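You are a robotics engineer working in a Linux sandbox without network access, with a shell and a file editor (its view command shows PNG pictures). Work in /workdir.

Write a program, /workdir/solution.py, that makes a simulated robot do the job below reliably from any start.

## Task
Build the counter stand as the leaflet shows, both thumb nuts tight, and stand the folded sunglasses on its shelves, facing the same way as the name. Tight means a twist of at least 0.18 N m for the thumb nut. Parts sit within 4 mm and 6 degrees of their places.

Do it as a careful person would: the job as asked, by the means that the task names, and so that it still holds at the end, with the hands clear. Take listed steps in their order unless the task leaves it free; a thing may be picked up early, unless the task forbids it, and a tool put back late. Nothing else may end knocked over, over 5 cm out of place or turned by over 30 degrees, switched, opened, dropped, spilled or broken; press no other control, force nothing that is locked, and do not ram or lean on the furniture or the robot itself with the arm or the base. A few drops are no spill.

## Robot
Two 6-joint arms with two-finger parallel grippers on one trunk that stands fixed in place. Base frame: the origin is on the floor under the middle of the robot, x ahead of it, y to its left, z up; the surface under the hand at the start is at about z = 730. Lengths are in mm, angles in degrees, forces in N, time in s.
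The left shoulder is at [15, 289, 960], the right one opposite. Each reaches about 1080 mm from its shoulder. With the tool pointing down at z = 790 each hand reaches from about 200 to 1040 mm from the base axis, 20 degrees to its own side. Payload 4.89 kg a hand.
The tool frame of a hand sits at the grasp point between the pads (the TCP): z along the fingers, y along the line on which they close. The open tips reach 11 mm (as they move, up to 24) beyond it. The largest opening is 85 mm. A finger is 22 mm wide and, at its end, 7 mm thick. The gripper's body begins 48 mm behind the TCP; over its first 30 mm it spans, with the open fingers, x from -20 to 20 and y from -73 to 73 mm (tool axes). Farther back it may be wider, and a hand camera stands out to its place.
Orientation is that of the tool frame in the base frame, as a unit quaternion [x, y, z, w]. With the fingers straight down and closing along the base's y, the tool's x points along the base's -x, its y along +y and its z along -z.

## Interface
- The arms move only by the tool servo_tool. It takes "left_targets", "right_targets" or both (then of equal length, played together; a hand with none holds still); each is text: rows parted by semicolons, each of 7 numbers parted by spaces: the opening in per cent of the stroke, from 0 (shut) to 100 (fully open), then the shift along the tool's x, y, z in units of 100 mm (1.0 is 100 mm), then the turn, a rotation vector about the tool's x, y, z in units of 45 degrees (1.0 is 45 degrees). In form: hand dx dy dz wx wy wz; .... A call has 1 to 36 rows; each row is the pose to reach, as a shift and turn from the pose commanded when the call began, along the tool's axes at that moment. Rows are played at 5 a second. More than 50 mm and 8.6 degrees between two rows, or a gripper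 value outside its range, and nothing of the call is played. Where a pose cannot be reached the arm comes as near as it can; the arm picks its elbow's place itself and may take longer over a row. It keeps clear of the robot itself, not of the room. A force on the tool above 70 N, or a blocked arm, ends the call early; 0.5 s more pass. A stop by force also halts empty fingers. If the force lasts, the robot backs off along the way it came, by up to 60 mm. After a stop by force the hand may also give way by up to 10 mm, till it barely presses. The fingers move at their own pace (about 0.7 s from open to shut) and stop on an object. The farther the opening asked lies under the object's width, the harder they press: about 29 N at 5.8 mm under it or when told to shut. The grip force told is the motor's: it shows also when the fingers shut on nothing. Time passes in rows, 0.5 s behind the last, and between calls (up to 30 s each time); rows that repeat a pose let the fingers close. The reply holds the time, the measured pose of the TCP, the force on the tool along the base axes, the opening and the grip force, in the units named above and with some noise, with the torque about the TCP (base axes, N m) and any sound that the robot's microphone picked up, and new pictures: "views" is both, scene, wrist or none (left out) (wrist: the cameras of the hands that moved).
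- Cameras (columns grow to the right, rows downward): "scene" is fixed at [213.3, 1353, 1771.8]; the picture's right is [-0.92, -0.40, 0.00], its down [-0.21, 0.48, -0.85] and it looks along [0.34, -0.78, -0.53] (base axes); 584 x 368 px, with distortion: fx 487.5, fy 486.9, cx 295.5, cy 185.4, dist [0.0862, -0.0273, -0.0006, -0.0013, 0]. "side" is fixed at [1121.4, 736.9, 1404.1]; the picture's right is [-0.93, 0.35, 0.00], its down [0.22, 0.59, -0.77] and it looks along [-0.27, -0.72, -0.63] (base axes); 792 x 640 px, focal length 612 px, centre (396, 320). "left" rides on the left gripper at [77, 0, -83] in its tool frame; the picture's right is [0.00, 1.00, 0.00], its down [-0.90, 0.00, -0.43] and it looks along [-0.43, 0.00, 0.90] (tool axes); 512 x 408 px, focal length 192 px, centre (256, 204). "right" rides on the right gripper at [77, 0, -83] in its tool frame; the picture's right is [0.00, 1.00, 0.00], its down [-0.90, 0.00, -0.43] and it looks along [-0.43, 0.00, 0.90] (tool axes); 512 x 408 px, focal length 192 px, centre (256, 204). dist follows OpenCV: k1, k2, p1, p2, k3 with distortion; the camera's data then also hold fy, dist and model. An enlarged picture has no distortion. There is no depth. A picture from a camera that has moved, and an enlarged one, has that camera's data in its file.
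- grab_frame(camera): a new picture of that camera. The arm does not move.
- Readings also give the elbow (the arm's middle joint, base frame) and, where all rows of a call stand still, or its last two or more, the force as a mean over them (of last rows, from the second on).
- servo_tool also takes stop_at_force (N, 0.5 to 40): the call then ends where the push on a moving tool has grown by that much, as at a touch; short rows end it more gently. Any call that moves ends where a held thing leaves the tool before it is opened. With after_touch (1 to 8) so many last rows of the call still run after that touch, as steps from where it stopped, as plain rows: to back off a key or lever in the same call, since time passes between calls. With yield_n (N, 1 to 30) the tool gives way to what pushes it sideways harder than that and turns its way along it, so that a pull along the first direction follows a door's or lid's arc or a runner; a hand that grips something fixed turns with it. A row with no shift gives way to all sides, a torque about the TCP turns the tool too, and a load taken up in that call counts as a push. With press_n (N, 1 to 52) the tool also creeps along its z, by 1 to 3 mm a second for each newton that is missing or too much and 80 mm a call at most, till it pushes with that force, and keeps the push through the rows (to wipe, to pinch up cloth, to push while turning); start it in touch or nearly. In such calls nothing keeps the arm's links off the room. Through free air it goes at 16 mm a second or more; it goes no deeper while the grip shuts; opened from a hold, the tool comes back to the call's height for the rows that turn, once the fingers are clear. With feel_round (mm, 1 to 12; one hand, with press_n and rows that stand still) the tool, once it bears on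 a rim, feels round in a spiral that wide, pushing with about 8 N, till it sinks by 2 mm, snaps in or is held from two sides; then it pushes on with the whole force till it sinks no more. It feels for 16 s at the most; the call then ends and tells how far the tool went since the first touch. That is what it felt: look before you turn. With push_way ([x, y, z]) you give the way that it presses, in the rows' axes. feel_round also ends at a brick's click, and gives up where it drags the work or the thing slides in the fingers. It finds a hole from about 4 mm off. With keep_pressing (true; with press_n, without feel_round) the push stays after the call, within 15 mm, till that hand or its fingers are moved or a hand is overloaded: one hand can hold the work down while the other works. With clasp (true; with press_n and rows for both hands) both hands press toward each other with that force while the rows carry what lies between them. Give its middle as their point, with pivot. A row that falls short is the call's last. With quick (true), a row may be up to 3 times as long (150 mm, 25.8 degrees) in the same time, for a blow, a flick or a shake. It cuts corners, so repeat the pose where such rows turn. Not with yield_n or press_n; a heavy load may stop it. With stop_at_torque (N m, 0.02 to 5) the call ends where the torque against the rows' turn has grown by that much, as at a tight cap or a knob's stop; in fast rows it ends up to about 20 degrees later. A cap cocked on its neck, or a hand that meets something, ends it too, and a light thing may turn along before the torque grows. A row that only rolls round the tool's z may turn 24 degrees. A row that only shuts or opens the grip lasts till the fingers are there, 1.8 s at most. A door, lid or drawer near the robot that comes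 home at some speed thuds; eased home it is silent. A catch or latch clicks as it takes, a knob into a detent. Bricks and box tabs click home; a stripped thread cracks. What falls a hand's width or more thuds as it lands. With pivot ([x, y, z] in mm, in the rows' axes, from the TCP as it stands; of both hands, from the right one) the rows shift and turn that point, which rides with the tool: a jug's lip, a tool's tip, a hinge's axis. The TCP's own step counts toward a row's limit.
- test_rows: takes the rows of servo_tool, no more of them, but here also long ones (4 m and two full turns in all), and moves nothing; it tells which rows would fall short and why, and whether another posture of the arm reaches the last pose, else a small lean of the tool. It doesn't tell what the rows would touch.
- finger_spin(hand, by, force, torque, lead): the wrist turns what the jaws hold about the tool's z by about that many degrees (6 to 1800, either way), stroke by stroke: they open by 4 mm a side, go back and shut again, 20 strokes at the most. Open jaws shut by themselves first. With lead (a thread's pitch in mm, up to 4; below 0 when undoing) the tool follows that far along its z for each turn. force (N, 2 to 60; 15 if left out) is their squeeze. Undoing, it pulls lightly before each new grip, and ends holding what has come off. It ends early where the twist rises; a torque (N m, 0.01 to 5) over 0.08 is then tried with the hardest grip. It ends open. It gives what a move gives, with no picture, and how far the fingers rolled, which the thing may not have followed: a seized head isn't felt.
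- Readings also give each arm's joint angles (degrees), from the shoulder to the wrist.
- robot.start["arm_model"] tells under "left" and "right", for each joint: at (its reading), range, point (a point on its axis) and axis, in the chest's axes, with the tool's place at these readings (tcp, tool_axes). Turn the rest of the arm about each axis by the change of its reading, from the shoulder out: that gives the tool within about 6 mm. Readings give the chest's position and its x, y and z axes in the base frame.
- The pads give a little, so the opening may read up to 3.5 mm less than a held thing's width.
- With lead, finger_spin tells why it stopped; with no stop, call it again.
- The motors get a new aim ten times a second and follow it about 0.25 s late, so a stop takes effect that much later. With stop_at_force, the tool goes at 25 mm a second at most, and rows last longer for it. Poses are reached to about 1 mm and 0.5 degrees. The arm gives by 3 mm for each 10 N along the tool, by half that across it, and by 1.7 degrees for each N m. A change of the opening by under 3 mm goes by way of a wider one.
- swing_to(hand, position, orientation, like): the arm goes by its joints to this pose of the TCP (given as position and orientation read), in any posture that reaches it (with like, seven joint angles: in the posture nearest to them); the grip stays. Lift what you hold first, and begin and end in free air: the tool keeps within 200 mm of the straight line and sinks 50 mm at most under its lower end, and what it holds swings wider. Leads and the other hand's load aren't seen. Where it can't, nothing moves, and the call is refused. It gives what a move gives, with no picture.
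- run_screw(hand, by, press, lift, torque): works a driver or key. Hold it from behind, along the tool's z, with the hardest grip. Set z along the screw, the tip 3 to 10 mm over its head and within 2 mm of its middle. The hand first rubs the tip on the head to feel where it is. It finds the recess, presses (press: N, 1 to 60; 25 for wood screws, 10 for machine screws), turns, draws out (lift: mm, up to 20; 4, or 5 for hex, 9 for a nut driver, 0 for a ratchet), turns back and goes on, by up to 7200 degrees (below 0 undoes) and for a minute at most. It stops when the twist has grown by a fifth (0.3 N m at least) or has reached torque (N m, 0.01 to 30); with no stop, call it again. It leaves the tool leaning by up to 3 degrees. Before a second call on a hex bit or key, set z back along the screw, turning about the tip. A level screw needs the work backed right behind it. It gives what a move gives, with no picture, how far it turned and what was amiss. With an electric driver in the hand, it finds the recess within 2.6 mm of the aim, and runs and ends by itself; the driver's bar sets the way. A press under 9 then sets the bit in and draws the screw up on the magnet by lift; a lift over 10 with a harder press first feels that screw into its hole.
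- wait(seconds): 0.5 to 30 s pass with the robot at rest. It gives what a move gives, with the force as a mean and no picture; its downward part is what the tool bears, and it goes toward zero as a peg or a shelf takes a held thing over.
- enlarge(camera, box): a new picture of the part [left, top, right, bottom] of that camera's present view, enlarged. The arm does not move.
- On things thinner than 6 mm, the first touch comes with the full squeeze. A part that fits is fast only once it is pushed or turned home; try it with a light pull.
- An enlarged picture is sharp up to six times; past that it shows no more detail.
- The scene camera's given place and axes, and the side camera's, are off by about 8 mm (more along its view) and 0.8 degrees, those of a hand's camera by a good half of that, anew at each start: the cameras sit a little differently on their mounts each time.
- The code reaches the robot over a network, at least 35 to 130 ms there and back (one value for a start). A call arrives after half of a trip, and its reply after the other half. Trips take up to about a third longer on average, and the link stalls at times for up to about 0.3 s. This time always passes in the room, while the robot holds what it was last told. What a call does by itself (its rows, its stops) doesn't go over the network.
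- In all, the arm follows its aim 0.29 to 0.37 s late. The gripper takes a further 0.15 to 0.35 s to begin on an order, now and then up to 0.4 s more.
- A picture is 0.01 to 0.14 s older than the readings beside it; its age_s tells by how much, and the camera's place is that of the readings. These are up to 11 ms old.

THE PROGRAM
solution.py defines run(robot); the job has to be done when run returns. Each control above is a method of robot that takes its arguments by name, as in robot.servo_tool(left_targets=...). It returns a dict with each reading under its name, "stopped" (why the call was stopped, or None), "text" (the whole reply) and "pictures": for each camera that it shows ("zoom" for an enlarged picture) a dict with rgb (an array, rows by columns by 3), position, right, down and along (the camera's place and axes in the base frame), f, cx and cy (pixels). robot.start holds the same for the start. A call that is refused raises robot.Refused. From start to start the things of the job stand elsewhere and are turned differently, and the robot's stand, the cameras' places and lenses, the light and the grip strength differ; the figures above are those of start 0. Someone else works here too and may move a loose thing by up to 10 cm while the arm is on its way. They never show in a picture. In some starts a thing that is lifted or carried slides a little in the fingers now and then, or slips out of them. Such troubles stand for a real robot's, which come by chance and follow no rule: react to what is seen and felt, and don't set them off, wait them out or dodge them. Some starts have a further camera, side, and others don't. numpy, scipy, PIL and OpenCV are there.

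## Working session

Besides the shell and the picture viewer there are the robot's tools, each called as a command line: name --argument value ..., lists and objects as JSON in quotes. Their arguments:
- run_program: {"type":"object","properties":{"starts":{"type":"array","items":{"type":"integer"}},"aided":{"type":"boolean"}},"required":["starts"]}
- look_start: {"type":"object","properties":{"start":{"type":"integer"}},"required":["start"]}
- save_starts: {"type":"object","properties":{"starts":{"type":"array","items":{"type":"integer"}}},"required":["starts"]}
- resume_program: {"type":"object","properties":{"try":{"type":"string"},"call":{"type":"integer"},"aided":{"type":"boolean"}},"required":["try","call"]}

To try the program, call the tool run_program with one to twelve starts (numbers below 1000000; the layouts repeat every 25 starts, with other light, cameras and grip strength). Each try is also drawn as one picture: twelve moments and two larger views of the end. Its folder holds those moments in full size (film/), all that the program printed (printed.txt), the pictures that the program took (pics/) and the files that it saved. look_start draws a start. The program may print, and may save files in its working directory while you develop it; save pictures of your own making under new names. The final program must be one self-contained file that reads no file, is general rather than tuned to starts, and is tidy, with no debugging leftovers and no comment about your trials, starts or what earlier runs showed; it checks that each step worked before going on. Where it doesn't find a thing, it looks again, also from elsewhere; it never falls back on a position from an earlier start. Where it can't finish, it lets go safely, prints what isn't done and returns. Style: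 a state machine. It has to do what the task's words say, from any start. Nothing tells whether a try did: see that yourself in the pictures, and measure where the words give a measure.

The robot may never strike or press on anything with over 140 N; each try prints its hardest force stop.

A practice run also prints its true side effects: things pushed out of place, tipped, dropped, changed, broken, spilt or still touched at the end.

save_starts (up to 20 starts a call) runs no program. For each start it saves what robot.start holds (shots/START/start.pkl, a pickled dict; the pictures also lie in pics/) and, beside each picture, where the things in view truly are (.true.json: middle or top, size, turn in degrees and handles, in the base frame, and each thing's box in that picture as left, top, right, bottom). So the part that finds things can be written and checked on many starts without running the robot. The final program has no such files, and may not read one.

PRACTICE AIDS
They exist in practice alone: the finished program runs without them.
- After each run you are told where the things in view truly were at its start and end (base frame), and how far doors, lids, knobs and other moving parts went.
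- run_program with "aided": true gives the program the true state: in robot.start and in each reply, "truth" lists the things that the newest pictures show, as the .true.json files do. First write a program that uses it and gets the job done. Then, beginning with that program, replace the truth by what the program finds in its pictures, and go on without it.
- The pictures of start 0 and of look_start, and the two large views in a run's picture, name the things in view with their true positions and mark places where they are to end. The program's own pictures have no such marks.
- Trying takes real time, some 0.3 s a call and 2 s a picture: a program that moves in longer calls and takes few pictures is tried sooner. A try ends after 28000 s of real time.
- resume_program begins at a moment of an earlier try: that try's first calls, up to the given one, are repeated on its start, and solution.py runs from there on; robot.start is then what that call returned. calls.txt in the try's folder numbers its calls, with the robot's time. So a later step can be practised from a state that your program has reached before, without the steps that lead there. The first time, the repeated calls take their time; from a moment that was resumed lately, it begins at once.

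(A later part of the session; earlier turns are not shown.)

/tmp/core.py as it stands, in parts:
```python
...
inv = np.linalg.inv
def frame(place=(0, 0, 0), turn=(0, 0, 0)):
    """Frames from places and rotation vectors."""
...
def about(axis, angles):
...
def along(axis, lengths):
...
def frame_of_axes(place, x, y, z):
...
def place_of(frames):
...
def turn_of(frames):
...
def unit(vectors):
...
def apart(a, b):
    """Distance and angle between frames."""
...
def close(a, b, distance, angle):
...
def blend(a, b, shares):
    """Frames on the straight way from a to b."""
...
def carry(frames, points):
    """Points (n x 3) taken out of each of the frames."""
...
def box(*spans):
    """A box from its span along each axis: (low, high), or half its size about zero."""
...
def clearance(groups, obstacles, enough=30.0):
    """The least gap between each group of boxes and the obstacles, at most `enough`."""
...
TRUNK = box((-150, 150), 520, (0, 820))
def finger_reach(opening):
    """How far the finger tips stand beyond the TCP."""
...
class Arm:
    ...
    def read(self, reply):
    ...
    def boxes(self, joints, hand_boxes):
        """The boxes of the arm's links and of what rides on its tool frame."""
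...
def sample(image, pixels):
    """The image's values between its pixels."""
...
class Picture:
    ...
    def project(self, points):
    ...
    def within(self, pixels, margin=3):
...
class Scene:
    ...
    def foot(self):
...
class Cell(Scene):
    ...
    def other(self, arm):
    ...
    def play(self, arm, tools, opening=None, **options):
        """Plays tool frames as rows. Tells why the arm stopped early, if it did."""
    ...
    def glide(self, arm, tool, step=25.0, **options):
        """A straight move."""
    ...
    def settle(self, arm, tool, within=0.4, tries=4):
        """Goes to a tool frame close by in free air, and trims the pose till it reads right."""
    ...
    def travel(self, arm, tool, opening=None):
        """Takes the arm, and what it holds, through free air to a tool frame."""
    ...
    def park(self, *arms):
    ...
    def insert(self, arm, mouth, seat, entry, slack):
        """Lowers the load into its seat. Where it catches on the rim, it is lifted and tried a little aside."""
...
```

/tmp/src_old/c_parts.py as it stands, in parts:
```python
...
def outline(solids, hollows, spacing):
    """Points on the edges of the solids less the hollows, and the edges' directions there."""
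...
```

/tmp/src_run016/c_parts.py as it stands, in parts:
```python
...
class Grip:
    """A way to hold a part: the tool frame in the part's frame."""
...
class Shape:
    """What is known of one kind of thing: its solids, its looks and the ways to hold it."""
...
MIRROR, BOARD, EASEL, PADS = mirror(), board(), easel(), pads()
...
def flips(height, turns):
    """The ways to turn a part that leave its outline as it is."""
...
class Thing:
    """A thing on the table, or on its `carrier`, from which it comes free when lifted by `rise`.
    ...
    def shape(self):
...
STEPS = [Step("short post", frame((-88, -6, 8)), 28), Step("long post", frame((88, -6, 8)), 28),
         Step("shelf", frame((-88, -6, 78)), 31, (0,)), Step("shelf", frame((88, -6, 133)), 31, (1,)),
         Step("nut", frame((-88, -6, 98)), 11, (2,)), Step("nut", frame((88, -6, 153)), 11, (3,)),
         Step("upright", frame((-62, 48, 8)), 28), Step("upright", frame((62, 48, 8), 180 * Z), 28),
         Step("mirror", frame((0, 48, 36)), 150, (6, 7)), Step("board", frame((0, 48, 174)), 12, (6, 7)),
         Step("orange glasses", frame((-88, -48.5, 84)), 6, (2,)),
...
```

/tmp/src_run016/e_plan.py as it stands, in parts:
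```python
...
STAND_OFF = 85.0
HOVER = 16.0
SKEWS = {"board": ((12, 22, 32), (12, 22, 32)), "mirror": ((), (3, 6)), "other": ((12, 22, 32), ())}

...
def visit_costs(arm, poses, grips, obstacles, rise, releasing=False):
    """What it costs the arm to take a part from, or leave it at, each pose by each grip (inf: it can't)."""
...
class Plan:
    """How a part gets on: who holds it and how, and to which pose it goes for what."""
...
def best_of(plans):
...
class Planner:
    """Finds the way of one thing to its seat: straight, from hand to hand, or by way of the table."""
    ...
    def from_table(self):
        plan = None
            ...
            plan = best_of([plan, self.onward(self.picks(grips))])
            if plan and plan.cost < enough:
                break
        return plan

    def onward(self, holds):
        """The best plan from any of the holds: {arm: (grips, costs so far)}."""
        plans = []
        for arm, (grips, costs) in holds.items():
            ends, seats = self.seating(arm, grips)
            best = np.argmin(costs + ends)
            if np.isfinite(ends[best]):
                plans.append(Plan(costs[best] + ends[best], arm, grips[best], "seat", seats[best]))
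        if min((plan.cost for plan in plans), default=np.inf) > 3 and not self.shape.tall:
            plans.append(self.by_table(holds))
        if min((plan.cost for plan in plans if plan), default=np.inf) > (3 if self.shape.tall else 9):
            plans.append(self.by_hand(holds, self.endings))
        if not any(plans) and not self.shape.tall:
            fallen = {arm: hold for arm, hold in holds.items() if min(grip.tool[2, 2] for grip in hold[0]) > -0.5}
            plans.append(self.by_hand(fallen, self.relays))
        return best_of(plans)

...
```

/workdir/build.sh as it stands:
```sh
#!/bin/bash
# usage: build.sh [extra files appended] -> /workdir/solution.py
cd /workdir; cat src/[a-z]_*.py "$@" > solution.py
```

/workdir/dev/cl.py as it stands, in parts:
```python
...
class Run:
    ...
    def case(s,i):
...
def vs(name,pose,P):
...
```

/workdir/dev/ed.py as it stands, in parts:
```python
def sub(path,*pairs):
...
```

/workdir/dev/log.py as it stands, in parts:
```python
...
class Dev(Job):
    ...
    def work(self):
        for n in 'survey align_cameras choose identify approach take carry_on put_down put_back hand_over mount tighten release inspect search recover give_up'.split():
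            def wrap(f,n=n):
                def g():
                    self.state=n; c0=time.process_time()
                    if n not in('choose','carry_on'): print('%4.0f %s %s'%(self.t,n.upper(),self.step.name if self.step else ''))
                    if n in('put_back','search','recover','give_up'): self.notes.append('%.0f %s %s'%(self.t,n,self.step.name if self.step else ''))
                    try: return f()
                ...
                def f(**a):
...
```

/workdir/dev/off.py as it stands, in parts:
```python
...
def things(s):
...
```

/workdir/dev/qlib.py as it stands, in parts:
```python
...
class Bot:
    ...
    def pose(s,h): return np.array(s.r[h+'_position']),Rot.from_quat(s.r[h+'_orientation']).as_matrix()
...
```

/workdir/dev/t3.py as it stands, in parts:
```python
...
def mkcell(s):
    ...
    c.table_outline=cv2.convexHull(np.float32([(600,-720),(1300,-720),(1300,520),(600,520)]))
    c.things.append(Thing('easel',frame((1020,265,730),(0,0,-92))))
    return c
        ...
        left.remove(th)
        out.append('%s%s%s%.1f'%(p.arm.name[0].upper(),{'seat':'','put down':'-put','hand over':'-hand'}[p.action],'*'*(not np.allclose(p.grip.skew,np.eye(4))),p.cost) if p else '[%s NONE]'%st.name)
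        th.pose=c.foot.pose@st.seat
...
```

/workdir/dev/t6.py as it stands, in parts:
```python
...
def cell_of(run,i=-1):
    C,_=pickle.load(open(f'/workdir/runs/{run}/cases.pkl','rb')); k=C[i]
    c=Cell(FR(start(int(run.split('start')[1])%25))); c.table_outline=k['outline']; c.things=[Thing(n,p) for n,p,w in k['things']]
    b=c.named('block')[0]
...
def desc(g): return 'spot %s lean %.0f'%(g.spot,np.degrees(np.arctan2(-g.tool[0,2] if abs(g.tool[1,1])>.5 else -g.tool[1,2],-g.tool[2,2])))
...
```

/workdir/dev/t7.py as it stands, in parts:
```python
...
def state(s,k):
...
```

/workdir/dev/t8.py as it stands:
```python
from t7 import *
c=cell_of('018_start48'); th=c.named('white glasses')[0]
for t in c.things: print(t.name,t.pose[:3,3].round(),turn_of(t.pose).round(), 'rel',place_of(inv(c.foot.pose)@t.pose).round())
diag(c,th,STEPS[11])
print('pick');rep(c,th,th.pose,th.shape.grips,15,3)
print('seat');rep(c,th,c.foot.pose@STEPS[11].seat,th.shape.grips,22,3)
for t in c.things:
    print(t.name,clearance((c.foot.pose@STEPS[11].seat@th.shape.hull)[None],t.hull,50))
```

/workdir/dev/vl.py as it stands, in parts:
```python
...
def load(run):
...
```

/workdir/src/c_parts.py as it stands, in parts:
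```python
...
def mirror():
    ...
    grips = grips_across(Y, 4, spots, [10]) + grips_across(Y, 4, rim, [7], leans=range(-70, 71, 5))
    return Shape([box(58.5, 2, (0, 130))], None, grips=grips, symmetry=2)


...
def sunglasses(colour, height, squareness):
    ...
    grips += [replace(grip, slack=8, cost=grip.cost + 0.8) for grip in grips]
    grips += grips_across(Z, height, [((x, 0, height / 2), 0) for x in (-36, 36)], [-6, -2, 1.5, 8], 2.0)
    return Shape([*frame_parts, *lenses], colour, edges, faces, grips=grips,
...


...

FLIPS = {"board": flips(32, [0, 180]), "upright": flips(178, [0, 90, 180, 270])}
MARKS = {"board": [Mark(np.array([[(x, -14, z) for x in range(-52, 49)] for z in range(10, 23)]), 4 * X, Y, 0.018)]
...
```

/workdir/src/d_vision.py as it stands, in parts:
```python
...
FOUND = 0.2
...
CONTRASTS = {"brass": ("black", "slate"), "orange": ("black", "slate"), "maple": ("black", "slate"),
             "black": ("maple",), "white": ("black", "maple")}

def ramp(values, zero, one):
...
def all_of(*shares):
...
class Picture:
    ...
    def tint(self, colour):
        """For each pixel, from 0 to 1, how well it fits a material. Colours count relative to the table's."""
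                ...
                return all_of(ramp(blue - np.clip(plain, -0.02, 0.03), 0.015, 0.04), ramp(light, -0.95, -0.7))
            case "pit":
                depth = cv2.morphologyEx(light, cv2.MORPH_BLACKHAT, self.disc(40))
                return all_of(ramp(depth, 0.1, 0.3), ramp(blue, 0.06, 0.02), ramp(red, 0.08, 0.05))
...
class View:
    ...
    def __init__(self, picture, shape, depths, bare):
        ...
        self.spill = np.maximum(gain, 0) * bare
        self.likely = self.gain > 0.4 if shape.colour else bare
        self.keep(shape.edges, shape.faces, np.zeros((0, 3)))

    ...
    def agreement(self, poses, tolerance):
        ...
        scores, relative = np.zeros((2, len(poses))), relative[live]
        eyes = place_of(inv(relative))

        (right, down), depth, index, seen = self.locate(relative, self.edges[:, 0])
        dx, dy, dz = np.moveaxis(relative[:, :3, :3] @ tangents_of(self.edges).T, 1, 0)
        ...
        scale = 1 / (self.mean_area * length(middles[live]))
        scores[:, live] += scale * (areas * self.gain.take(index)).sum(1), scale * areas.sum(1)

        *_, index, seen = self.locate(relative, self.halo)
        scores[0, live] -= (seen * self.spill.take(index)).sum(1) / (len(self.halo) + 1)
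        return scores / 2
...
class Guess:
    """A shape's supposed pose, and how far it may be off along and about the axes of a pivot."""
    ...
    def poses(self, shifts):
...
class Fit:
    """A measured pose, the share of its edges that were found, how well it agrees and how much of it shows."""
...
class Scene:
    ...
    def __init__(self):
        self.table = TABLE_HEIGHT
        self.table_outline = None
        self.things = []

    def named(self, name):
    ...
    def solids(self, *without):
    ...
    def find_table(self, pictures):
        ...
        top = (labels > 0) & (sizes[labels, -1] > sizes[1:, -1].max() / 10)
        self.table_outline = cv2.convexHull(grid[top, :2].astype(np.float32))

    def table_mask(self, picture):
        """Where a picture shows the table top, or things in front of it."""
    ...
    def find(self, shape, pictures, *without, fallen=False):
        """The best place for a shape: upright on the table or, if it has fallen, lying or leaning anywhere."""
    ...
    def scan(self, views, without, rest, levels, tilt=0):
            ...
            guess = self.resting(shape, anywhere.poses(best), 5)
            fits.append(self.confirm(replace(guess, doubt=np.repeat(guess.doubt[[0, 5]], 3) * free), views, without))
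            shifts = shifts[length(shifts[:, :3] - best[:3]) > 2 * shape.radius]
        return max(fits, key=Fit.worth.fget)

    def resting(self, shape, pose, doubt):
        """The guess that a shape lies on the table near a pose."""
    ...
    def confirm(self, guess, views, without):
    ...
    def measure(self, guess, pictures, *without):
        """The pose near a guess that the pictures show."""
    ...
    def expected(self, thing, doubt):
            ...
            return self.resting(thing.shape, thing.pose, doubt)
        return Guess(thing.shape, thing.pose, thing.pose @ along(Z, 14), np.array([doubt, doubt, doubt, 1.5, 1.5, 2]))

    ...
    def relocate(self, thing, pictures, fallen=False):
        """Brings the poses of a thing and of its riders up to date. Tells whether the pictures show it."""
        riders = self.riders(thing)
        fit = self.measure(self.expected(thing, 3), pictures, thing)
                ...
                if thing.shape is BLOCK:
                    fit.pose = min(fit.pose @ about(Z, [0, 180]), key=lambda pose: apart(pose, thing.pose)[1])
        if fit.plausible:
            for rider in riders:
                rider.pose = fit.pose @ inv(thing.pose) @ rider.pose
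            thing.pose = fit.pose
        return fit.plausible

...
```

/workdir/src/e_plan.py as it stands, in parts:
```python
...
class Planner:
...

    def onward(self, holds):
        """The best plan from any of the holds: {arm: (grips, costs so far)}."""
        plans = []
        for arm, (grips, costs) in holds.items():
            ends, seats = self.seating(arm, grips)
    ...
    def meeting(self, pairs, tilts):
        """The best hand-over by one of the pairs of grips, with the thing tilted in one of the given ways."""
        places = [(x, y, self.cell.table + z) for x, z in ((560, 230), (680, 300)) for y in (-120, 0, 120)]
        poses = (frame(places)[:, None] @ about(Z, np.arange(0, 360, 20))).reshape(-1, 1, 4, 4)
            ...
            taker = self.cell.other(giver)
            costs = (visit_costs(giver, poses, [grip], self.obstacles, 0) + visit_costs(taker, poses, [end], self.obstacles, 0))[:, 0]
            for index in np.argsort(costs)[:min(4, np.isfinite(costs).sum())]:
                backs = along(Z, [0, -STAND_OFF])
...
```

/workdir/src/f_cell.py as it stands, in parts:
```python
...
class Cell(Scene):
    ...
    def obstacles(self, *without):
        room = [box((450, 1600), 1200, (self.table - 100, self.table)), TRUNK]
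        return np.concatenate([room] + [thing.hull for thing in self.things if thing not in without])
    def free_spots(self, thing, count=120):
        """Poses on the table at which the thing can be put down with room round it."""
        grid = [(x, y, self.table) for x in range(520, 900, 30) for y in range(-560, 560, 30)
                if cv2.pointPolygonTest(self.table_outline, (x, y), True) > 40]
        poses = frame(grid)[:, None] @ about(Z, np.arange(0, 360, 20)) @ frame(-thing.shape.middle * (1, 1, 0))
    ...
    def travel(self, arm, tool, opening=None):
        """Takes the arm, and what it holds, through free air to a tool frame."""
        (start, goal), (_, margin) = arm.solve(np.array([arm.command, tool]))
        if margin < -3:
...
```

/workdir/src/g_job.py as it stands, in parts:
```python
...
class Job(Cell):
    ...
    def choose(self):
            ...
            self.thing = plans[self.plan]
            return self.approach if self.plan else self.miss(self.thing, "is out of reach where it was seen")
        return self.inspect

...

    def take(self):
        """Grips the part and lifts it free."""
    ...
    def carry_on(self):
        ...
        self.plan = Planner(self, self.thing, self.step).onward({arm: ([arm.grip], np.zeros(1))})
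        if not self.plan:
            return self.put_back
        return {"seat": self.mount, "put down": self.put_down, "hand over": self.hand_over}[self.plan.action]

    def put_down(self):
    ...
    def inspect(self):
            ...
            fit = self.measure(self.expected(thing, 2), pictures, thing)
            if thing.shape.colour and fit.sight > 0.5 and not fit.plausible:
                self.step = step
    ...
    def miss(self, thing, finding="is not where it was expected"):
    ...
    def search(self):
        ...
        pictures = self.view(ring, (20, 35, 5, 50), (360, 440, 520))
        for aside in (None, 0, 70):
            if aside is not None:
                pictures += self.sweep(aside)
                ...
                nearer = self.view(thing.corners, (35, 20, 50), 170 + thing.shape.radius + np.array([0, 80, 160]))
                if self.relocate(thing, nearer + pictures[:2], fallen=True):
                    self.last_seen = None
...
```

```bash
cd /workdir; cp -r src /tmp/src_run018; cd dev; python - <<'E'
from ed import sub
sub('src/c_parts.py',
 ('return Shape([box(58.5, 2, (0, 130))], None, grips=grips, symmetry=2)','return Shape([box(58.5, 2, (0, 130))], "glass", grips=grips, symmetry=2)'),
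 ('[-6, -2, 1.5, 8], 2.0)','[1.5, 8], 2.0)'),
 ('''FLIPS = {"board": flips(32, [0, 180]),''','''def lies_flat(poses):
    """Whether a mirror in each of the poses faces upward."""
    return np.abs(poses[..., 2, 1]) > 0.6


FLIPS = {"board": flips(32, [0, 180]), "mirror": flips(130, [0]),'''))
sub('src/d_vision.py',
 ('''"black": ("maple",), "white": ("black", "maple")}''','''"black": ("maple",), "white": ("black", "maple"), "glass": ("slate",)}'''),
 ('''            case "pit":
''','''            case "glass":
                return 1 - np.maximum(self.tint("table"), self.tint("slate"))
            case "pit":
'''),
 ('''        self.likely = self.gain > 0.4 if shape.colour else bare
''','''        self.likely = self.gain > 0.4
'''),
 ('''        eyes = place_of(inv(relative))

''','''        eyes, tinted = place_of(inv(relative)), (self.shape is not MIRROR) | lies_flat(poses[live])

'''),
 ('scores[:, live] += scale * (areas * self.gain.take(index)).sum(1), scale','scores[:, live] += tinted * scale * (areas * self.gain.take(index)).sum(1), scale'),
 ('scores[0, live] -= (seen *','scores[0, live] -= tinted * (seen *'),
 ('''        self.table_outline = None
''','''        self.table_outline, self.table_front = None, 450.0
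'''),
 ('''        self.table_outline = cv2.convexHull(grid[top, :2].astype(np.float32))
''','''        self.table_outline, self.table_front = cv2.convexHull(grid[top, :2].astype(np.float32)), grid[top, 0].min()
'''),
 ('''            fits.append(self.confirm(replace(guess, doubt=np.repeat(guess.doubt[[0, 5]], 3) * free), views, without))
''','''            fit = self.confirm(replace(guess, doubt=np.repeat(guess.doubt[[0, 5]], 3) * free), views, without)
            fits.append(fit if self.could_rest(shape, fit.pose, without) else Fit(fit.pose))
'''),
 ('''    def resting(self, shape, pose, doubt):''','''    def could_rest(self, shape, pose, without):
        """Whether a shape at this pose is borne by something and sinks into nothing."""
        room = clearance(pose @ shape.solids, self.solids(*without), 5)
        borne = room < 4 or carry(pose, shape.corners)[:, 2].min() < self.table + 5
        return borne and room > -4 and (shape is not MIRROR or lies_flat(pose))

    def resting(self, shape, pose, doubt):'''),
 ('''        return Guess(thing.shape, thing.pose, thing.pose @ along(Z, 14), np.array([doubt, doubt, doubt, 1.5, 1.5, 2]))''',
  '''        sideways = 0.3 if thing.shape is MIRROR else doubt
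        return Guess(thing.shape, thing.pose, thing.pose @ along(Z, 14), np.array([sideways, doubt, doubt, 1.5, 1.5, 2]))'''),
 ('''key=lambda pose: apart(pose, thing.pose)[1])
''','''key=lambda pose: apart(pose, thing.pose)[1])
                if thing.shape is MIRROR:
                    fit.pose = min(fit.pose @ FLIPS["mirror"], key=lambda pose: pose[0, 2])
'''))
sub('src/f_cell.py',
 ('room = [box((450, 1600), 1200, (self.table - 100, self.table)), TRUNK]','room = [box((self.table_front - 10, 1600), 1200, (0, self.table)), TRUNK]'),
 ('''        (start, goal), (_, margin) = arm.solve''','''        if not close(arm.tool, arm.command, 3, 0.8):
            arm.command = arm.tool
        (start, goal), (_, margin) = arm.solve'''))
sub('src/g_job.py',('if thing.shape.colour and fit.sight','if thing.shape is not MIRROR and fit.sight'))
E
cat vl.py | head -60; cat > t9.py <<'E'
from cl import *
for run,ids in(('018_start43',[97,99,103,105,109,111]),('018_start32',[101,103,107,109])):
    R=Run(run)
    for i in ids:
        S,g,P,wo=R.case(i); t0=time.time(); f=S.find(MIRROR,P,*wo,fallen=True)
        print(run,i,len(P),'q%.2f a%.2f s%.2f w%.2f'%(f.quality,f.agreement,f.sight,f.worth),f.pose[:3,3],f.pose[2,:3],vs('mirror',f.pose,P),'%.0fs'%(time.time()-t0),flush=True)
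E
python t9.py; python cl.py 018_start43 '[97,103]' 0.75 4 1
```

```text
from off import *
import types
from mont import mont
SHAPE=SHAPES
class A:
    def __init__(s,n): s.name=n; s.errors=np.zeros(6); s.load=None; s.landmarks=[]; s.table_tone=np.zeros(3,np.float32)
def pic_of(p,arms):
    m=p['mount']; arms[p['arm']].tool=m@inv(CAMERA_MOUNT); return Picture(dict(rgb=cv2.imdecode(p['png'],1),position=m[:3,3],right=m[:3,0],down=m[:3,1],along=m[:3,2],f=p['focal'],cx=p['centre'][0]+.5,cy=p['centre'][1]+.5),arms[p['arm']],p['screens'])
def load(run):
    C=pickle.load(open(f'/workdir/runs/{run}/cases.pkl','rb')); arms={n:A(n) for n in('left','right')}
    for c in C:
        c['P']=[pic_of(p,arms) for p in c['pics']]; c['T']=[Thing(n,T) for n,T in c['things']]
    return C,arms
def solids(T,*wo): return np.concatenate([np.zeros((0,4,4))]+[t.pose@t.shape.solids for t in T if t not in wo])
def draw(pic,items,k=1.0,g=.7,boxes=None,crop=None,label=None):
    im=cv2.resize((255*(pic.rgb[:,:,::-1]/255.)**g).astype(np.uint8),None,fx=k,fy=k,interpolation=cv2.INTER_CUBIC)
    for shape,pose,*col in items:
        w=showing(shape.edges,place_of(inv(pose)@pic.camera)); P=carry(pose,shape.edges[:,0])
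        hid=hidden(place_of(pic.camera),P,np.concatenate([pose@shape.solids]+([pic.screens,boxes] if boxes is not None else [])))
        for u,ww in zip(((pic.project(P)+.5)*k-.5)[~hid],w[~hid]):
            if ww>0 and abs(u).max()<5000: cv2.circle(im,tuple(np.round(u*16).astype(int)),10,col[0] if col else ((0,255,0) if ww>.7 else (255,255,0)),-1,cv2.LINE_AA,4)
    if crop:
        u=pic.project(carry(items[0][1],items[0][0].corners))*k; lo=np.clip(u.min(0)-crop,0,None).astype(int); hi=(u.max(0)+crop).astype(int); im=im[lo[1]:hi[1],lo[0]:hi[0]].copy()
    if label: cv2.putText(im,label,(3,14),0,.5,(0,255,255),1)
    return im
import os
def cal(run):
    C,arms=load(run); T=C[0]['T']; foot=[t for t in T if t.name=='foot'][0]
    f=f'/tmp/cal_{run}.pkl'
    for n,a in arms.items():
        P=[p for p in C[0]['P'] if p.arm is a]; v=[]
        for p in P:
            u=p.project(np.array([(x,y,730) for x in range(640,1000,10) for y in range(-500,400,10)],float)); u=u[p.within(u)]
            v.append(sample(p.tone,u[None])[0])
        v=np.concatenate(v); a.table_tone=(np.median(v-v[:,1:2],0)+np.median(v[:,1])).astype(np.float32)
    if not os.path.exists(f):
        g=Guess(FOOT,foot.pose,foot.pose,np.array([10,10,1,.05,.05,3.]))
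        r=g.polish(C[1]['P']+C[0]['P'],solids(T,foot),np.zeros(6),(12,12,8,8,5,3,2,1.5,1,1),list(arms.values()))
        pickle.dump((r.pose,{n:a.camera_error for n,a in arms.items()}),open(f,'wb'))
    pose,E=pickle.load(open(f,'rb'))
    for n,a in arms.items(): a.camera_error=E[n]
    for c in C:
        for t in c['T']:
            if t.name=='foot': t.pose=pose
    return C,arms
def rect(pic,pose,axes,rng,k=5,g=.7):
    # rectified view on a plane of the part: origin o, axes a,b
    o,a,b=axes; U,V=np.meshgrid(np.arange(rng[0],rng[1],1/k),np.arange(rng[3],rng[2],-1/k))
    im=sample(pic.rgb,pic.project(carry(pose,np.array(o)+U[...,None]*a+V[...,None]*b)))
    im=(255*(im[:,:,::-1]/255.)**g).astype(np.uint8).copy()
    for u in range(int(np.ceil(rng[0]/10))*10,rng[1],10):
        for v in range(int(np.ceil(rng[2]/10))*10,rng[3],10): cv2.circle(im,(int((u-rng[0])*k),int((rng[3]-v)*k)),2 if u==0 or v==0 else 1,(0,255,0),-1)
    return im
def old(s):
    P,T=pickle.load(open(f'/workdir/runs/009_start{s}/survey.pkl','rb')); arms={n:A(n) for n in('left','right')}
    return [Picture(p,arms[p['hand']],np.zeros((0,4,4))) for p in P],from_truth(T)
def err(T,name,pose):
    c=[t for t in T if t.name==name]
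    if not c: return '?'
    t=min(c,key=lambda t:length(place_of(t.pose)-place_of(pose))); d=inv(t.pose)@pose; return '%5.1f %5.1f %4.1f|%6.1f'%(*place_of(d),turn_of(d)[2])
import 1.7
018_start43 97 2 q0.00 a0.00 s0.00 w0.00 [0. 0. 0.] [0. 0. 1.] [886. 251. 693. -97.  90.] 9s
018_start43 99 4 q0.00 a0.00 s0.00 w0.00 [0. 0. 0.] [0. 0. 1.] [886. 251. 693. -97.  90.] 16s
018_start43 103 2 q0.00 a0.00 s0.00 w0.00 [0. 0. 0.] [0. 0. 1.] [886. 251. 693. -97.  90.] 10s
018_start43 105 4 q0.00 a0.00 s0.00 w0.00 [0. 0. 0.] [0. 0. 1.] [886. 251. 693. -97.  90.] 15s
018_start43 109 2 q0.85 a0.51 s0.38 w0.38 [1196.94    9.81  732.  ] [0. 1. 0.] [-245.94  240.6    26.     -6.48   90.  ] 13s
018_start43 111 4 q0.00 a0.00 s0.00 w0.00 [0. 0. 0.] [0. 0. 1.] [886. 251. 693. -97.  90.] 19s
018_start32 101 2 q1.00 a0.31 s0.02 w0.01 [860.7   49.74 732.  ] [0. 1. 0.] [  20.18 -118.54   99.     90.52    0.  ] 10s
018_start32 103 4 q0.69 a0.13 s0.22 w0.06 [796.8  109.69 732.  ] [0. 1. 0.] [  24.34 -109.37   99.    179.81    0.  ] 17s
018_start32 107 2 q0.00 a0.00 s0.00 w0.00 [0. 0. 0.] [0. 0. 1.] [886.  -4. 766. -94.   0.] 10s
018_start32 109 4 q0.00 a0.00 s0.00 w0.00 [0. 0. 0.] [0. 0. 1.] [886.  -4. 766. -94.   0.] 18s
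import 2.1
```

View /tmp/m.png

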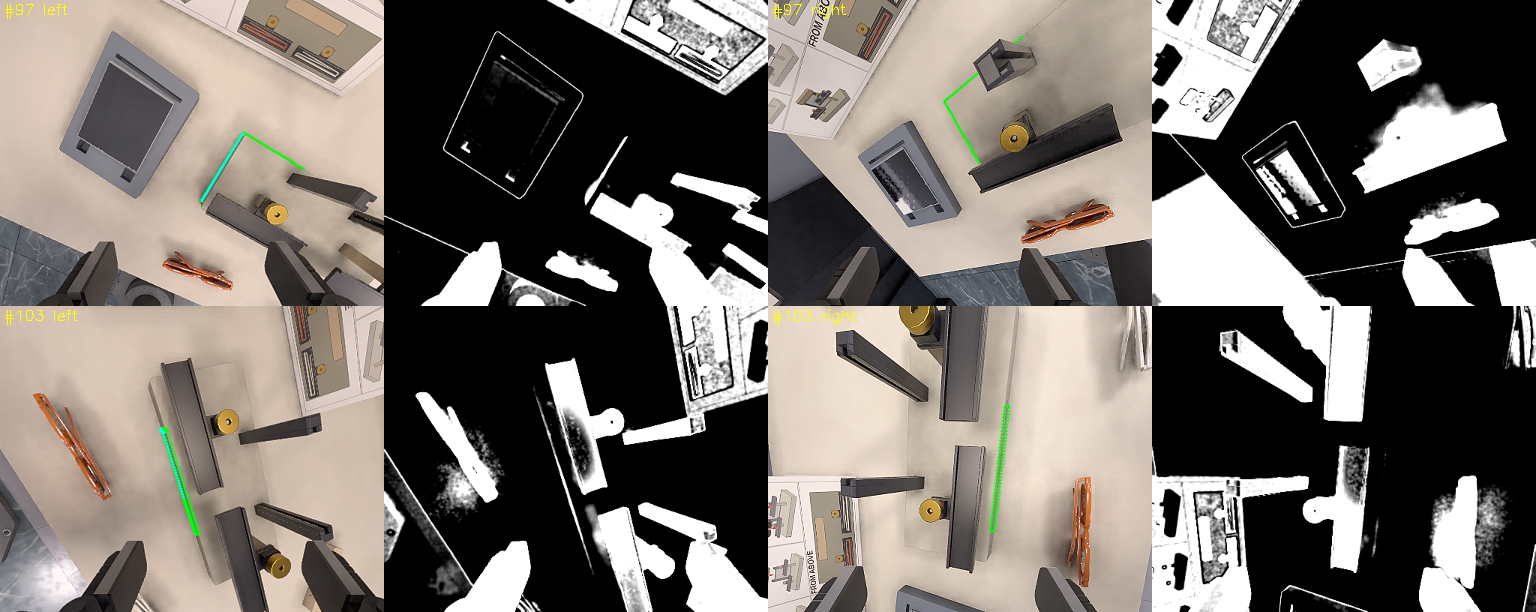

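```bash
cd /workdir/dev; cat > t10.py <<'E'
from cl import *
for r in sorted(glob.glob('/workdir/runs/01[678]_*')):
    R=Run(r.split('/')[-1]); i=[i for i,c in enumerate(R.C) if c['shape']=='block'][0]
    S,g,P,wo=R.case(i); B=R.C[i]['fit']['pose']; out=[]
    pts=carry(B,np.array([(x,y,26.) for x in range(-70,71,7) for y in range(-95,60,7)]))
    for p in P:
        u=p.project(pts); ok=p.within(u)
        if ok.mean()<.8: continue
        v=sample(p.tone-p.arm.table_tone,u[None])[0][ok]; s=sample(p.tint('slate'),u[None])[0][ok]>.5
        out.append('%.2f..%.2f'%tuple(np.percentile(v[s,1],[30,80])))
    print(r[-12:],*out)
R=Run('018_start43'); M=frame((886,251,758))
for i in (97,99,103):
    S,g,P,wo=R.case(i)
    for p in P:
        u=p.project(place_of(M)+np.array([(x,y,2.) for x in range(-40,41,8) for y in range(-40,41,8)])); ok=p.within(u)
        if ok.mean()>.5: print(np.percentile(sample(p.tone-p.arm.table_tone,u[None])[0][ok],[10,50,90],axis=0).T.ravel())
E
python t10.py
```

```text
import 1.4
/016_start11 -0.69..-0.53 -0.82..-0.66
/016_start14 -0.53..-0.37 -0.66..-0.54
/016_start24 -0.65..-0.53 -0.59..-0.51
s/016_start4 -0.57..-0.47 -0.77..-0.65
/017_start12 -0.70..-0.47
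s/017_start4 -0.56..-0.47 -0.76..-0.65
s/017_start8 -0.51..-0.42 -0.74..-0.61
/018_start32 -0.65..-0.48 -0.63..-0.48
/018_start33 -0.50..-0.43 -0.76..-0.64
/018_start35 -0.63..-0.44 -0.57..-0.45
/018_start42 -0.67..-0.57 -0.72..-0.59
/018_start43 -0.60..-0.45 -0.59..-0.49
/018_start44 -0.81..-0.62
/018_start45 -0.68..-0.46
/018_start46 -0.64..-0.51 -0.65..-0.54
/018_start47 -0.62..-0.51 -0.62..-0.52 -0.69..-0.58
/018_start48 -0.66..-0.53 -0.79..-0.62
/018_start49 -0.53..-0.40 -0.63..-0.55
[-1.26 -1.21 -1.17 -1.18 -1.13 -1.09 -0.96 -0.92 -0.88]
[-1.73 -1.46 -0.82 -1.64 -1.39 -0.78 -1.38 -1.15 -0.53]
[-1.26 -1.21 -1.17 -1.18 -1.13 -1.09 -0.96 -0.92 -0.88]
[-1.73 -1.46 -0.82 -1.64 -1.39 -0.78 -1.38 -1.15 -0.53]
```

```bash
cd /workdir/dev; python - <<'E'
from ed import sub
sub('src/d_vision.py',
 ('return 1 - np.maximum(self.tint("table"), self.tint("slate"))','return 1 - np.maximum(self.tint("table"), 0.5 * all_of(self.tint("slate"), ramp(light, -1, -0.8)))'))
E
python t9.py; python - <<'E'
from cl import *
R=Run('018_start32')
for i in (88,89,90,92,96,97,100):
    S,g,P,wo=R.case(i); 
    if i>=96: g.doubt=g.doubt*(.1,1,1,1,1,1); g.pose=R.C[96]['guess'][0]; g.pivot=R.C[96]['guess'][1]
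    f=S.measure(g,P,*wo); o=R.C[i]['fit']
    print(i,'q%.2f a%.2f s%.2f'%(f.quality,f.agreement,f.sight),vs('mirror',f.pose,P),'old q%.2f a%.2f s%.2f'%(o['quality'],o['agreement'],o['sight']))
E
```

```text
import 1.3
018_start43 97 2 q0.85 a0.81 s2.39 w0.81 [949.26 242.07 758.  ] [0. 1. 0.] [ 1.3   1.37  0.   -0.32 90.  ] 7s
018_start43 99 4 q0.86 a0.80 s2.39 w0.80 [949.26 242.11 758.  ] [0. 1. 0.] [ 1.3   1.35  0.   -0.34 90.  ] 11s
018_start43 103 2 q0.00 a0.00 s0.00 w0.00 [0. 0. 0.] [0. 0. 1.] [886. 251. 693. -97.  90.] 9s
018_start43 105 4 q0.00 a0.00 s0.00 w0.00 [0. 0. 0.] [0. 0. 1.] [886. 251. 693. -97.  90.] 17s
018_start43 109 2 q0.98 a0.66 s0.40 w0.53 [908.48 319.73 758.  ] [0. 1. 0.] [-14.87  -4.17   0.   -90.28  90.  ] 8s
018_start43 111 4 q0.79 a0.36 s0.95 w0.36 [977.17 212.32 758.  ] [0. 1. 0.] [-26.87  29.18   0.     1.4   90.  ] 13s
018_start32 101 2 q0.51 a0.33 s0.10 w0.07 [1020.06 -352.4   732.  ] [0. 1. 0.] [-165.24  405.43   99.   -122.67    0.  ] 11s
018_start32 103 4 q0.51 a0.22 s1.78 w0.22 [ 973.25 -116.6   841.06] [-0.04  0.82 -0.57] [-137.03  131.67   27.13 -164.77    0.  ] 16s
018_start32 107 2 q0.00 a0.00 s0.00 w0.00 [0. 0. 0.] [0. 0. 1.] [886.  -4. 766. -94.   0.] 9s
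018_start32 109 4 q0.71 a0.30 s0.33 w0.20 [853.37 -56.94 732.  ] [0. 1. 0.] [ 28.84 -11.95  99.    89.34   0.  ] 13s
import 1.8
88 q0.97 a0.67 s0.39 [-0.41 -1.38  0.14  0.22  3.  ] old q0.98 a0.54 s0.39
89 q1.00 a0.59 s0.37 [-0.55 -1.08  0.14 -0.04  3.  ] old q1.00 a0.49 s0.37
90 q0.93 a0.72 s0.91 [-0.63 -1.05  0.09 -0.29  0.  ] old q0.93 a0.72 s0.91
92 q0.87 a0.34 s1.57 [-0.64 -0.09  0.16 -0.37  1.  ] old q0.87 a0.33 s1.57
96 q0.91 a0.25 s0.81 [-0.36  0.86 -0.58 -0.49  0.  ] old q0.95 a0.31 s0.92
97 q0.67 a0.38 s0.05 [-0.87  0.91 -0.17 -0.44  0.  ] old q0.66 a0.44 s0.10
100 q0.97 a0.42 s1.20 [-2.08  1.09 -0.4  -0.44  0.  ] old q0.94 a0.33 s1.12
```

```bash
cd /workdir/dev; python - <<'E'
from ed import sub
sub('src/d_vision.py',
 ('''Tells whether the pictures show it."""
        riders''','''Tells how plainly the pictures show it, if at all."""
        riders'''),
 ('''            thing.pose = fit.pose
        return fit.plausible''','''            thing.pose = fit.pose
        return fit.plausible * fit.worth'''))
sub('src/g_job.py',
 ('''        for aside in (None, 0, 70):
''','''        for aside, enough in ((None, 0.35), (0, FOUND), (70, 0)):
'''),
 ('''pictures[:2], fallen=True):''','''pictures[:2], fallen=True) > enough:'''),
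 ('''            return self.approach if self.plan else self.miss(self.thing, "is out of reach where it was seen")
''','''            if not self.plan:
                return self.miss(self.thing, "is out of reach where it was seen")
            return self.slide if self.plan.action == "slide" else self.approach
'''),
 ('''    def take(self):''','''    def slide(self):
        """Slides a part that lies too flat to be gripped, with the finger tips pressed on it."""
        arm, press, thing = self.plan.arm, self.plan.grip, self.thing
        self.park(self.other(arm))
        start = flat_frame(thing.pose) @ press.tool
        self.travel(arm, start @ along(Z, -STAND_OFF), press.width)
        self.settle(arm, start @ along(Z, -30), 1.5, 1)
        if self.glide(arm, start @ along(Z, 5), 4, stop_at_force=5):
            goal = along(Z, arm.command[2, 3] - start[2, 3]) @ frame(Z * (start - self.plan.pose @ press.tool)[2, 3]) @ self.plan.pose @ press.tool
            self.play(arm, blend(arm.command, goal, np.clip(np.arange(-2, 34) / 32, 0, 1)), press_n=10)
            thing.pose = self.plan.pose @ inv(flat_frame(thing.pose)) @ thing.pose
        self.glide(arm, arm.command @ along(Z, -STAND_OFF))
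        self.last_seen = place_of(flat_frame(thing.pose))
        return self.search

    def take(self):'''))
sub('src/e_plan.py',
 ('''SKEWS = {"board": ((12, 22, 32), (12, 22, 32)), "mirror": ((), (3, 6)), "other": ((12, 22, 32), ())}''',
  '''SKEWS = {"board": ((12, 22, 32), (12, 22, 32)), "mirror": ((), (3, 6)), "other": ((12, 22, 32), (12, 22))}
OVERHANG = 42.0'''),
 ('''            if plan and plan.cost < enough:
                break
        return plan
''','''            if plan and plan.cost < enough:
                break
        if not plan and self.shape is MIRROR and lies_flat(self.thing.pose):
            return self.by_sliding()
        return plan

    def by_sliding(self):
        """The first leg of a way on which the mirror can be slid till it juts out over the table's near edge."""
        cell, start = self.cell, flat_frame(self.thing.pose)
        raised = start[2, 3] > cell.table + 8
        beneath = [thing for thing in cell.things if raised and clearance(self.thing.hull, thing.hull) < 4]
        obstacles = cell.obstacles(self.thing, *beneath)[2:]
        x, y, z = cell.table_front + 65 - OVERHANG, start[1, 3], cell.table + 4
        ends = frame([(x, y + aside, z) for aside in range(-300, 301, 50)], 180 * Z)
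        steps = np.array(list(itertools.product(range(-200, 201, 50), repeat=2)), float)
        stops = frame(np.insert(steps, 2, z - start[2, 3], 1)) @ start
        stops = stops[(stops[:, 0, 3] > x + 70) & [cv2.pointPolygonTest(cell.table_outline, stop[:2, 3], True) > 90 for stop in stops]]
        stops = stops[clearance(stops[:, None] @ box(65, 59, 2), cell.obstacles(self.thing)[2:]) > 15]
        ...
'''))
E
```

```text
(no output)
```

```bash
cd /workdir/dev; python - <<'E'
from ed import sub
import re
p='/workdir/src/e_plan.py'; s=open(p).read()
a=s.index('    def by_sliding'); b=s.index('    def onward')
s=s[:a]+'''    def by_sliding(self):
        """The first leg of a way on which the mirror can be slid till it juts out over the table's near edge."""
        cell, thing, face = self.cell, self.thing, upper_face(self.thing.pose)
        beneath = [other for other in cell.things
                   if face[2, 3] > cell.table + 8 and clearance(thing.hull, other.hull) < 4]
        obstacles, start = cell.obstacles(thing, *beneath), along(Z, cell.table + 4 - face[2, 3]) @ face

        def room(first, last, boxes):
            way = blend(first, last, np.linspace(0, 1, 20))
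            return clearance(way[:, None] @ MIRROR_LYING @ MIRROR.hull, boxes[2:], 8)

        ends = [frame((cell.table_front + 65 - OVERHANG, start[1, 3] + aside, start[2, 3]), 180 * Z)
                for aside in range(-300, 301, 50)]
        ends = [end for end in ends if cell.inland(place_of(end) + 100 * X) > 90 and any(
            np.isfinite(visit_costs(arm, (end @ MIRROR_LYING)[None], MIRROR.grips, obstacles, 15)).any() for arm in cell.arms)]
        stops = frame([(x, y, 0) for x, y in itertools.product(range(-200, 201, 50), repeat=2)]) @ start
        stops = [stop for stop in stops if cell.inland(place_of(stop)) > 90]
        ways = [(apart(start, stop)[0] + apart(stop, end)[0] + 100, stop, end) for stop in stops for end in ends]
        ways += [(apart(start, end)[0], end, end) for end in ends if not beneath]
        for cost, stop, end in sorted(ways, key=lambda way: way[0]):
            first_leg = room(start, stop, obstacles)
            if first_leg.min() > first_leg[0] - 1 and room(stop, end, self.obstacles).min() > 7:
                leg = blend(start, stop, np.linspace(0, 1, 15))
                plans = [Plan(cost + strain, arm, press, "slide", stop) for arm in cell.arms for press, strain
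                         in zip(PRESSES, visit_costs(arm, leg, PRESSES, obstacles, 30).max(0)) if np.isfinite(strain)]
                if plans:
                    return best_of(plans)
        return None

'''+s[b:]
open(p,'w').write(s)
p='/workdir/src/g_job.py'; s=open(p).read()
a=s.index('    def slide'); b=s.index('    def take')
s=s[:a]+'''    def slide(self):
        """Slides the mirror, which lies too flat to be gripped, with the finger tips pressed on it."""
        arm, press, thing = self.plan.arm, self.plan.grip, self.thing
        start, goal = (face @ press.tool for face in (upper_face(thing.pose), self.plan.pose))
        self.park(self.other(arm))
        self.travel(arm, start @ along(Z, -STAND_OFF), press.width)
        self.settle(arm, start @ along(Z, -30), 1.5, 1)
        if self.glide(arm, start @ along(Z, 5), 4, stop_at_force=5):
            goal[2, 3] = arm.command[2, 3]
            self.play(arm, blend(arm.command, goal, np.clip(np.arange(-2, 34) / 32, 0, 1)), press_n=10)
            thing.pose = self.plan.pose @ MIRROR_LYING
        self.glide(arm, arm.command @ along(Z, -STAND_OFF))
        self.last_seen = place_of(upper_face(thing.pose))
        return self.search

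'''+s[b:]
open(p,'w').write(s)
sub('src/c_parts.py',
 ('''FLIPS = {"board"''','''def upper_face(pose):
    """The level frame in the middle of a lying mirror's upper face, with x toward its top edge."""
    x = unit(pose[:3, 2] * (1, 1, 0))
    return frame_of_axes(carry(pose, MIRROR.middle[None])[0] + 2 * Z, x, np.cross(Z, x), Z)


MIRROR_LYING = frame_of_axes((-65, 0, -2), Y, Z, X)
PRESSES = [Grip(about(Y, 180) @ frame(-finger_reach(45) * Z, roll * Z), 45, slack=0) for roll in (0, 180)]
FLIPS = {"board"'''))
sub('src/d_vision.py',
 ('''    def table_mask(self, picture):''','''    def inland(self, point):
        """How far a point lies within the table's outline."""
        return cv2.pointPolygonTest(self.table_outline, (float(point[0]), float(point[1])), True)

    def table_mask(self, picture):'''))
sub('src/f_cell.py',
 ('''        grid = [(x, y, self.table) for x in range(520, 900, 30) for y in range(-560, 560, 30)
                if cv2.pointPolygonTest(self.table_outline, (x, y), True) > 40]''',
  '''        grid = [(x, y, self.table) for x in range(520, 900, 30) for y in range(-560, 560, 30) if self.inland((x, y)) > 40]'''))
sub('src/e_plan.py',
 ('''for x, z in ((560, 230), (680, 300)) for y in (-120, 0, 120)]''','''for x, z in ((560, 230), (690, 180), (690, 300)) for y in (-120, 0, 120)]'''),
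 ('''        plans = []
        for cost, giver, grip, end in pairs:''','''        plans, beyond = [], np.array([self.cell.inland(place) < 0 for place in carry(poses, self.shape.middle[None])[:, 0]])
        for cost, giver, grip, end in pairs:'''),
 ('''            costs = (visit_costs(giver, poses, [grip], self.obstacles, 0) + visit_costs(taker, poses, [end], self.obstacles, 0))[:, 0]
''','''            costs = 3 * beyond + sum(visit_costs(arm, poses, [hold], self.obstacles, 0)[:, 0]
                                     for arm, hold in ((giver, grip), (taker, end)))
'''))
sub('dev/t3.py',("    c.things.append(Thing('easel'","    c.table_front=600.\n    c.things.append(Thing('easel'"),
 ("'hand over':'-hand'}[p.action]","'hand over':'-hand%d'%p.pose[0,3],'slide':'-slide'}[p.action]"))
sub('dev/t6.py',("c.table_outline=k['outline'];","c.table_outline=k['outline']; c.table_front=c.table_outline[:,0,0].min();"))
sub('dev/log.py',("choose identify approach take","choose identify approach slide take"),("if n in('put_back',","if n in('put_back','slide',"))
E
python t8.py | grep -A5 "left picks"; cat > t11.py <<'E'
from t7 import *
c=cell_of('018_start43'); th=c.named('mirror')[0]
th.pose=frame((886,251,760),173*Z)@MIRROR_LYING; th.carrier=None; th.rise=15
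for k in range(4):
    t0=time.time(); p=Planner(c,th,STEPS[8]).from_table()
    print(p and (p.action,p.arm.name,p.cost,p.pose[:3,3],turn_of(p.pose),desc(p.grip)),'%.1fs'%(time.time()-t0))
    if not p or p.action!='slide': break
    th.pose=p.pose@MIRROR_LYING
E
python t11.py; (python t3.py 'range(0,13)' > /tmp/a.txt &  python t3.py 'range(13,25)' > /tmp/b.txt; wait); cat /tmp/a.txt /tmp/b.txt
```

```text
  left picks 0 []
      ends 0 []
  right picks 0 []
      ends 24 [('spot (36, 5.5, 32) lean -0', np.float64(0.4)), ('spot (36, 5.5, 32) lean -0', np.float64(0.4)), ('spot (-54, 3.0, 32) lean -0', np.float64(0.5)), ('spot (-54, 3.0, 32) lean -0', np.float64(0.5))]
  plan ('seat', np.float64(2.5317750203768687))
pick
import 2.2
('slide', 'left', np.float64(368.17999999999995), array([686., 251., 734.]), array([  0.,   0., 173.]), 'spot (0, 0, 0) lean -0') 1.4s
('slide', 'left', np.float64(68.17999999999999), array([618., 251., 734.]), array([  0.,   0., 180.]), 'spot (0, 0, 0) lean -0') 1.3s
('seat', 'right', np.float64(3.2801368920435423), array([ 912.82, -103.98,  766.04]), array([  0.04,  -0.02, -93.93]), 'spot (-32, 0, 124) lean 45') 0.6s
import 2.5
0 R0.1 L0.1 R0.1 R0.8 R0.4 R1.1 L0.2 L0.2 L1.5 R-put*5.5 R0.4 R0.7 11.6s
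1 L0.7 L0.1 R0.1 R0.3 R0.5 L1.3 L0.3 L0.1 L0.4 R-put2.9 R1.2 R2.9 8.4s
2 R0.1 L0.0 R0.1 R1.0 R0.4 R0.6 L0.3 L0.0 L0.1 R0.5 R0.7 R1.4 7.1s
3 L0.1 R0.3 R0.3 R-put2.4 R0.6 R0.6 L0.4 R0.7 L-hand6903.6 R-put2.6 R0.4 R0.4 17.0s
4 L0.2 R0.1 R0.1 R2.4 R0.4 R1.5 R0.3 L2.1 L2.2 R-put*5.1 R0.4 R-put2.6 12.6s
5 L0.1 R0.1 R0.3 R1.3 R0.6 R1.0 L0.4 R0.4 L-hand6903.2 R-put4.0 R0.4 R0.4 21.4s
6 L0.1 R0.0 R0.3 R0.1 R1.0 R0.4 R0.7 R0.1 R2.2 R-put2.5 R0.4 R0.4 13.5s
7 L0.0 L0.1 R0.3 R0.1 R1.4 R0.4 L0.2 L0.4 L-hand6903.6 R-put*5.1 L0.4 R0.4 16.6s
8 L0.1 R0.1 R0.5 R0.4 R0.8 R1.0 L0.2 R0.3 L-hand6903.9 R-put3.6 L0.4 R0.4 11.2s
9 R0.3 L0.1 R0.1 R-put4.0 R0.4 R1.1 L0.2 L0.1 L0.4 R-put*6.1 R0.4 R1.1 7.8s
10 L0.0 L0.1 R0.1 R-put3.0 R0.5 R0.4 L0.1 L0.3 L0.4 R*2.6 L0.7 R0.4 12.6s
11 L0.0 L0.1 R0.1 R-put2.9 L0.4 R0.4 L0.1 L0.3 L0.4 R-put2.1 L0.4 R0.4 14.1s
12 L0.0 L0.1 R0.5 R0.6 L0.6 R0.6 L0.2 L0.4 L1.5 R-put*6.5 L0.4 R0.4 6.9s
import 2.6
13 L0.0 R0.2 R0.3 R0.6 R0.8 R0.4 L0.4 R0.8 L-hand6904.4 R-put3.3 L0.4 R0.4 20.2s
14 L0.1 L0.1 R0.3 R-put3.4 R0.4 R1.4 L0.1 L0.0 L0.2 R*2.9 R0.4 L-put2.3 17.0s
15 L0.1 R0.1 R0.3 R0.3 R1.0 R0.6 L0.6 R0.4 L13.0 R-put4.1 R0.4 R0.4 12.8s
16 L0.0 L0.1 R0.6 R-put2.4 L0.6 R0.4 L0.2 L0.2 L-hand6902.7 R-put*6.2 L0.4 R0.6 22.3s
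17 R0.3 R0.0 R1.4 R0.5 R4.0 R0.4 L-hand6902.7 R1.1 L-hand6902.4 R*5.5 R1.0 R0.4 20.0s
18 L0.1 R0.3 R0.3 R-put2.6 R0.7 R0.4 L0.4 L1.1 L-hand690*10.3 R0.4 R0.4 R0.4 15.7s
19 L0.1 L0.1 R-put2.3 R-put2.4 L0.4 R0.4 L0.1 L0.3 L1.4 R0.4 L0.7 R0.4 8.7s
20 L0.1 L0.1 R0.3 L-put3.7 L0.4 R0.4 L0.2 L0.4 L-hand6903.6 R*4.3 L0.5 R0.4 20.0s
21 L0.1 R0.3 R0.5 R-put2.4 L0.6 R0.4 L0.4 L0.8 L-hand6903.8 R1.1 L0.4 R0.4 15.9s
22 L0.7 L0.1 R0.6 R1.3 R0.4 R0.6 L0.3 L0.1 L0.4 R1.0 R0.4 L2.1 10.0s
23 L0.1 R0.1 R0.1 R0.3 R0.4 R0.8 L0.4 R0.3 L-hand6902.4 R0.8 R0.4 R*2.4 13.9s
24 L0.1 L0.1 R0.2 R0.1 L0.4 R0.4 L0.1 L0.3 L*2.4 R-put*6.8 R0.9 R0.4 10.5s
```

```bash
cd /workdir/dev; cat > t12.py <<'E'
from t7 import *
rng=np.random.default_rng(int(sys.argv[1])); n=bad=0
for s in eval(sys.argv[2]):
    for k in (2,4,5,9,10,11):
        c,T=state(s,k); th=T[rng.integers(len(T))]; P0=th.pose
        for _ in range(30):
            a=rng.uniform(0,6.28); th.pose=frame(rng.uniform(50,100)*np.array([np.cos(a),np.sin(a),0]))@P0
            if clearance(th.hull,c.obstacles(th)[2:])>12 and min(c.inland(p) for p in th.corners)>10: break
        else: continue
        p=Planner(c,th,STEPS[k]).from_table(); n+=1
        if not p or p.cost>7:
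            bad+=not p; print(s,k,th.name,th.pose[:2,3].round(),'yaw %.0f'%turn_of(th.pose)[2],'from',P0[:2,3].round(),'rel',place_of(inv(c.foot.pose)@th.pose)[:2].round(),'gap %.0f'%clearance(th.hull,c.obstacles(th)[2:],99),p and (p.action,round(p.cost,1)),flush=True)
print(bad,'of',n)
E
(python t12.py 1 'range(0,13)' > /tmp/a.txt &  python t12.py 2 'range(13,25)' > /tmp/b.txt; wait); cat /tmp/a.txt /tmp/b.txt
```

```text
import 1.8
4 9 board [1163. -354.] yaw 126 from [1100. -356.] rel [ 287. -167.] gap 68 None
9 9 board [ 985. -106.] yaw -92 from [1049.  -80.] rel [ -44. -132.] gap 44 None
2 of 78
import 1.9
14 2 shelf [1086. -100.] yaw -60 from [1039.  -45.] rel [ -22. -257.] gap 45 None
16 9 board [1113.  -76.] yaw -64 from [1022.  -82.] rel [ 51. 307.] gap 52 None
24 9 board [1126. -315.] yaw 78 from [1099. -254.] rel [334. 271.] gap 99 None
3 of 72
```

```bash
cd /workdir; cat > dev/drop.py <<'E'

class Dev(Dev):
    rng=None
    def align_cameras(self):
        r=super().align_cameras()
        self.pending=list(DROPS); self.rng=np.random.default_rng(int(self.arms[0].base[2]*7+self.foot.pose[0,3]*100))
        for i,s in enumerate(STEPS):
            if i not in KEEP: self.done[s]=Thing(s.name,frame((3000,0,0)))
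        return r
    def inspect(self):
        self.done={s:t for s,t in self.done.items() if t in self.things}
        return super().inspect()
    def play(self,arm,tools,opening=None,**o):
        if arm.load and not o and len(tools)>10 and self.state in('mount','hand_over','put_down') and STEPS.index(self.step) in self.pending and self.origin.pose[2,2]>.9:
            self.pending.remove(STEPS.index(self.step)); k=min(int(self.rng.integers(5,13)),len(tools)-4)
            super().play(arm,tools[:k],opening); self.notes.append('%.0f DROP %s at %s'%(self.t,arm.load.name,place_of(arm.load.pose)))
            return super().play(arm,tools[k:k+3],min(arm.width+12,85))
        return super().play(arm,tools,opening,**o)
E
echo 'KEEP=[0,1,6,7,8]; DROPS=[0,1,6,8]' > /tmp/mode.py; ./build.sh dev/log.py dev/drop.py; echo >> solution.py; cat /tmp/mode.py >> solution.py; tail -c 1500 solution.py | head -5; python -c "import ast;ast.parse(open('/workdir/solution.py').read())"; grep -n "^class Dev" solution.py
```

```text
      v=super().markings(*a); print('     markings %.2f'%v); return v
def run(robot):
    j=Dev(robot)
    try: j.work()
    except Exception: print(traceback.format_exc()[-1500:])
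2154:class Dev(Job):
2236:class Dev(Dev):
```

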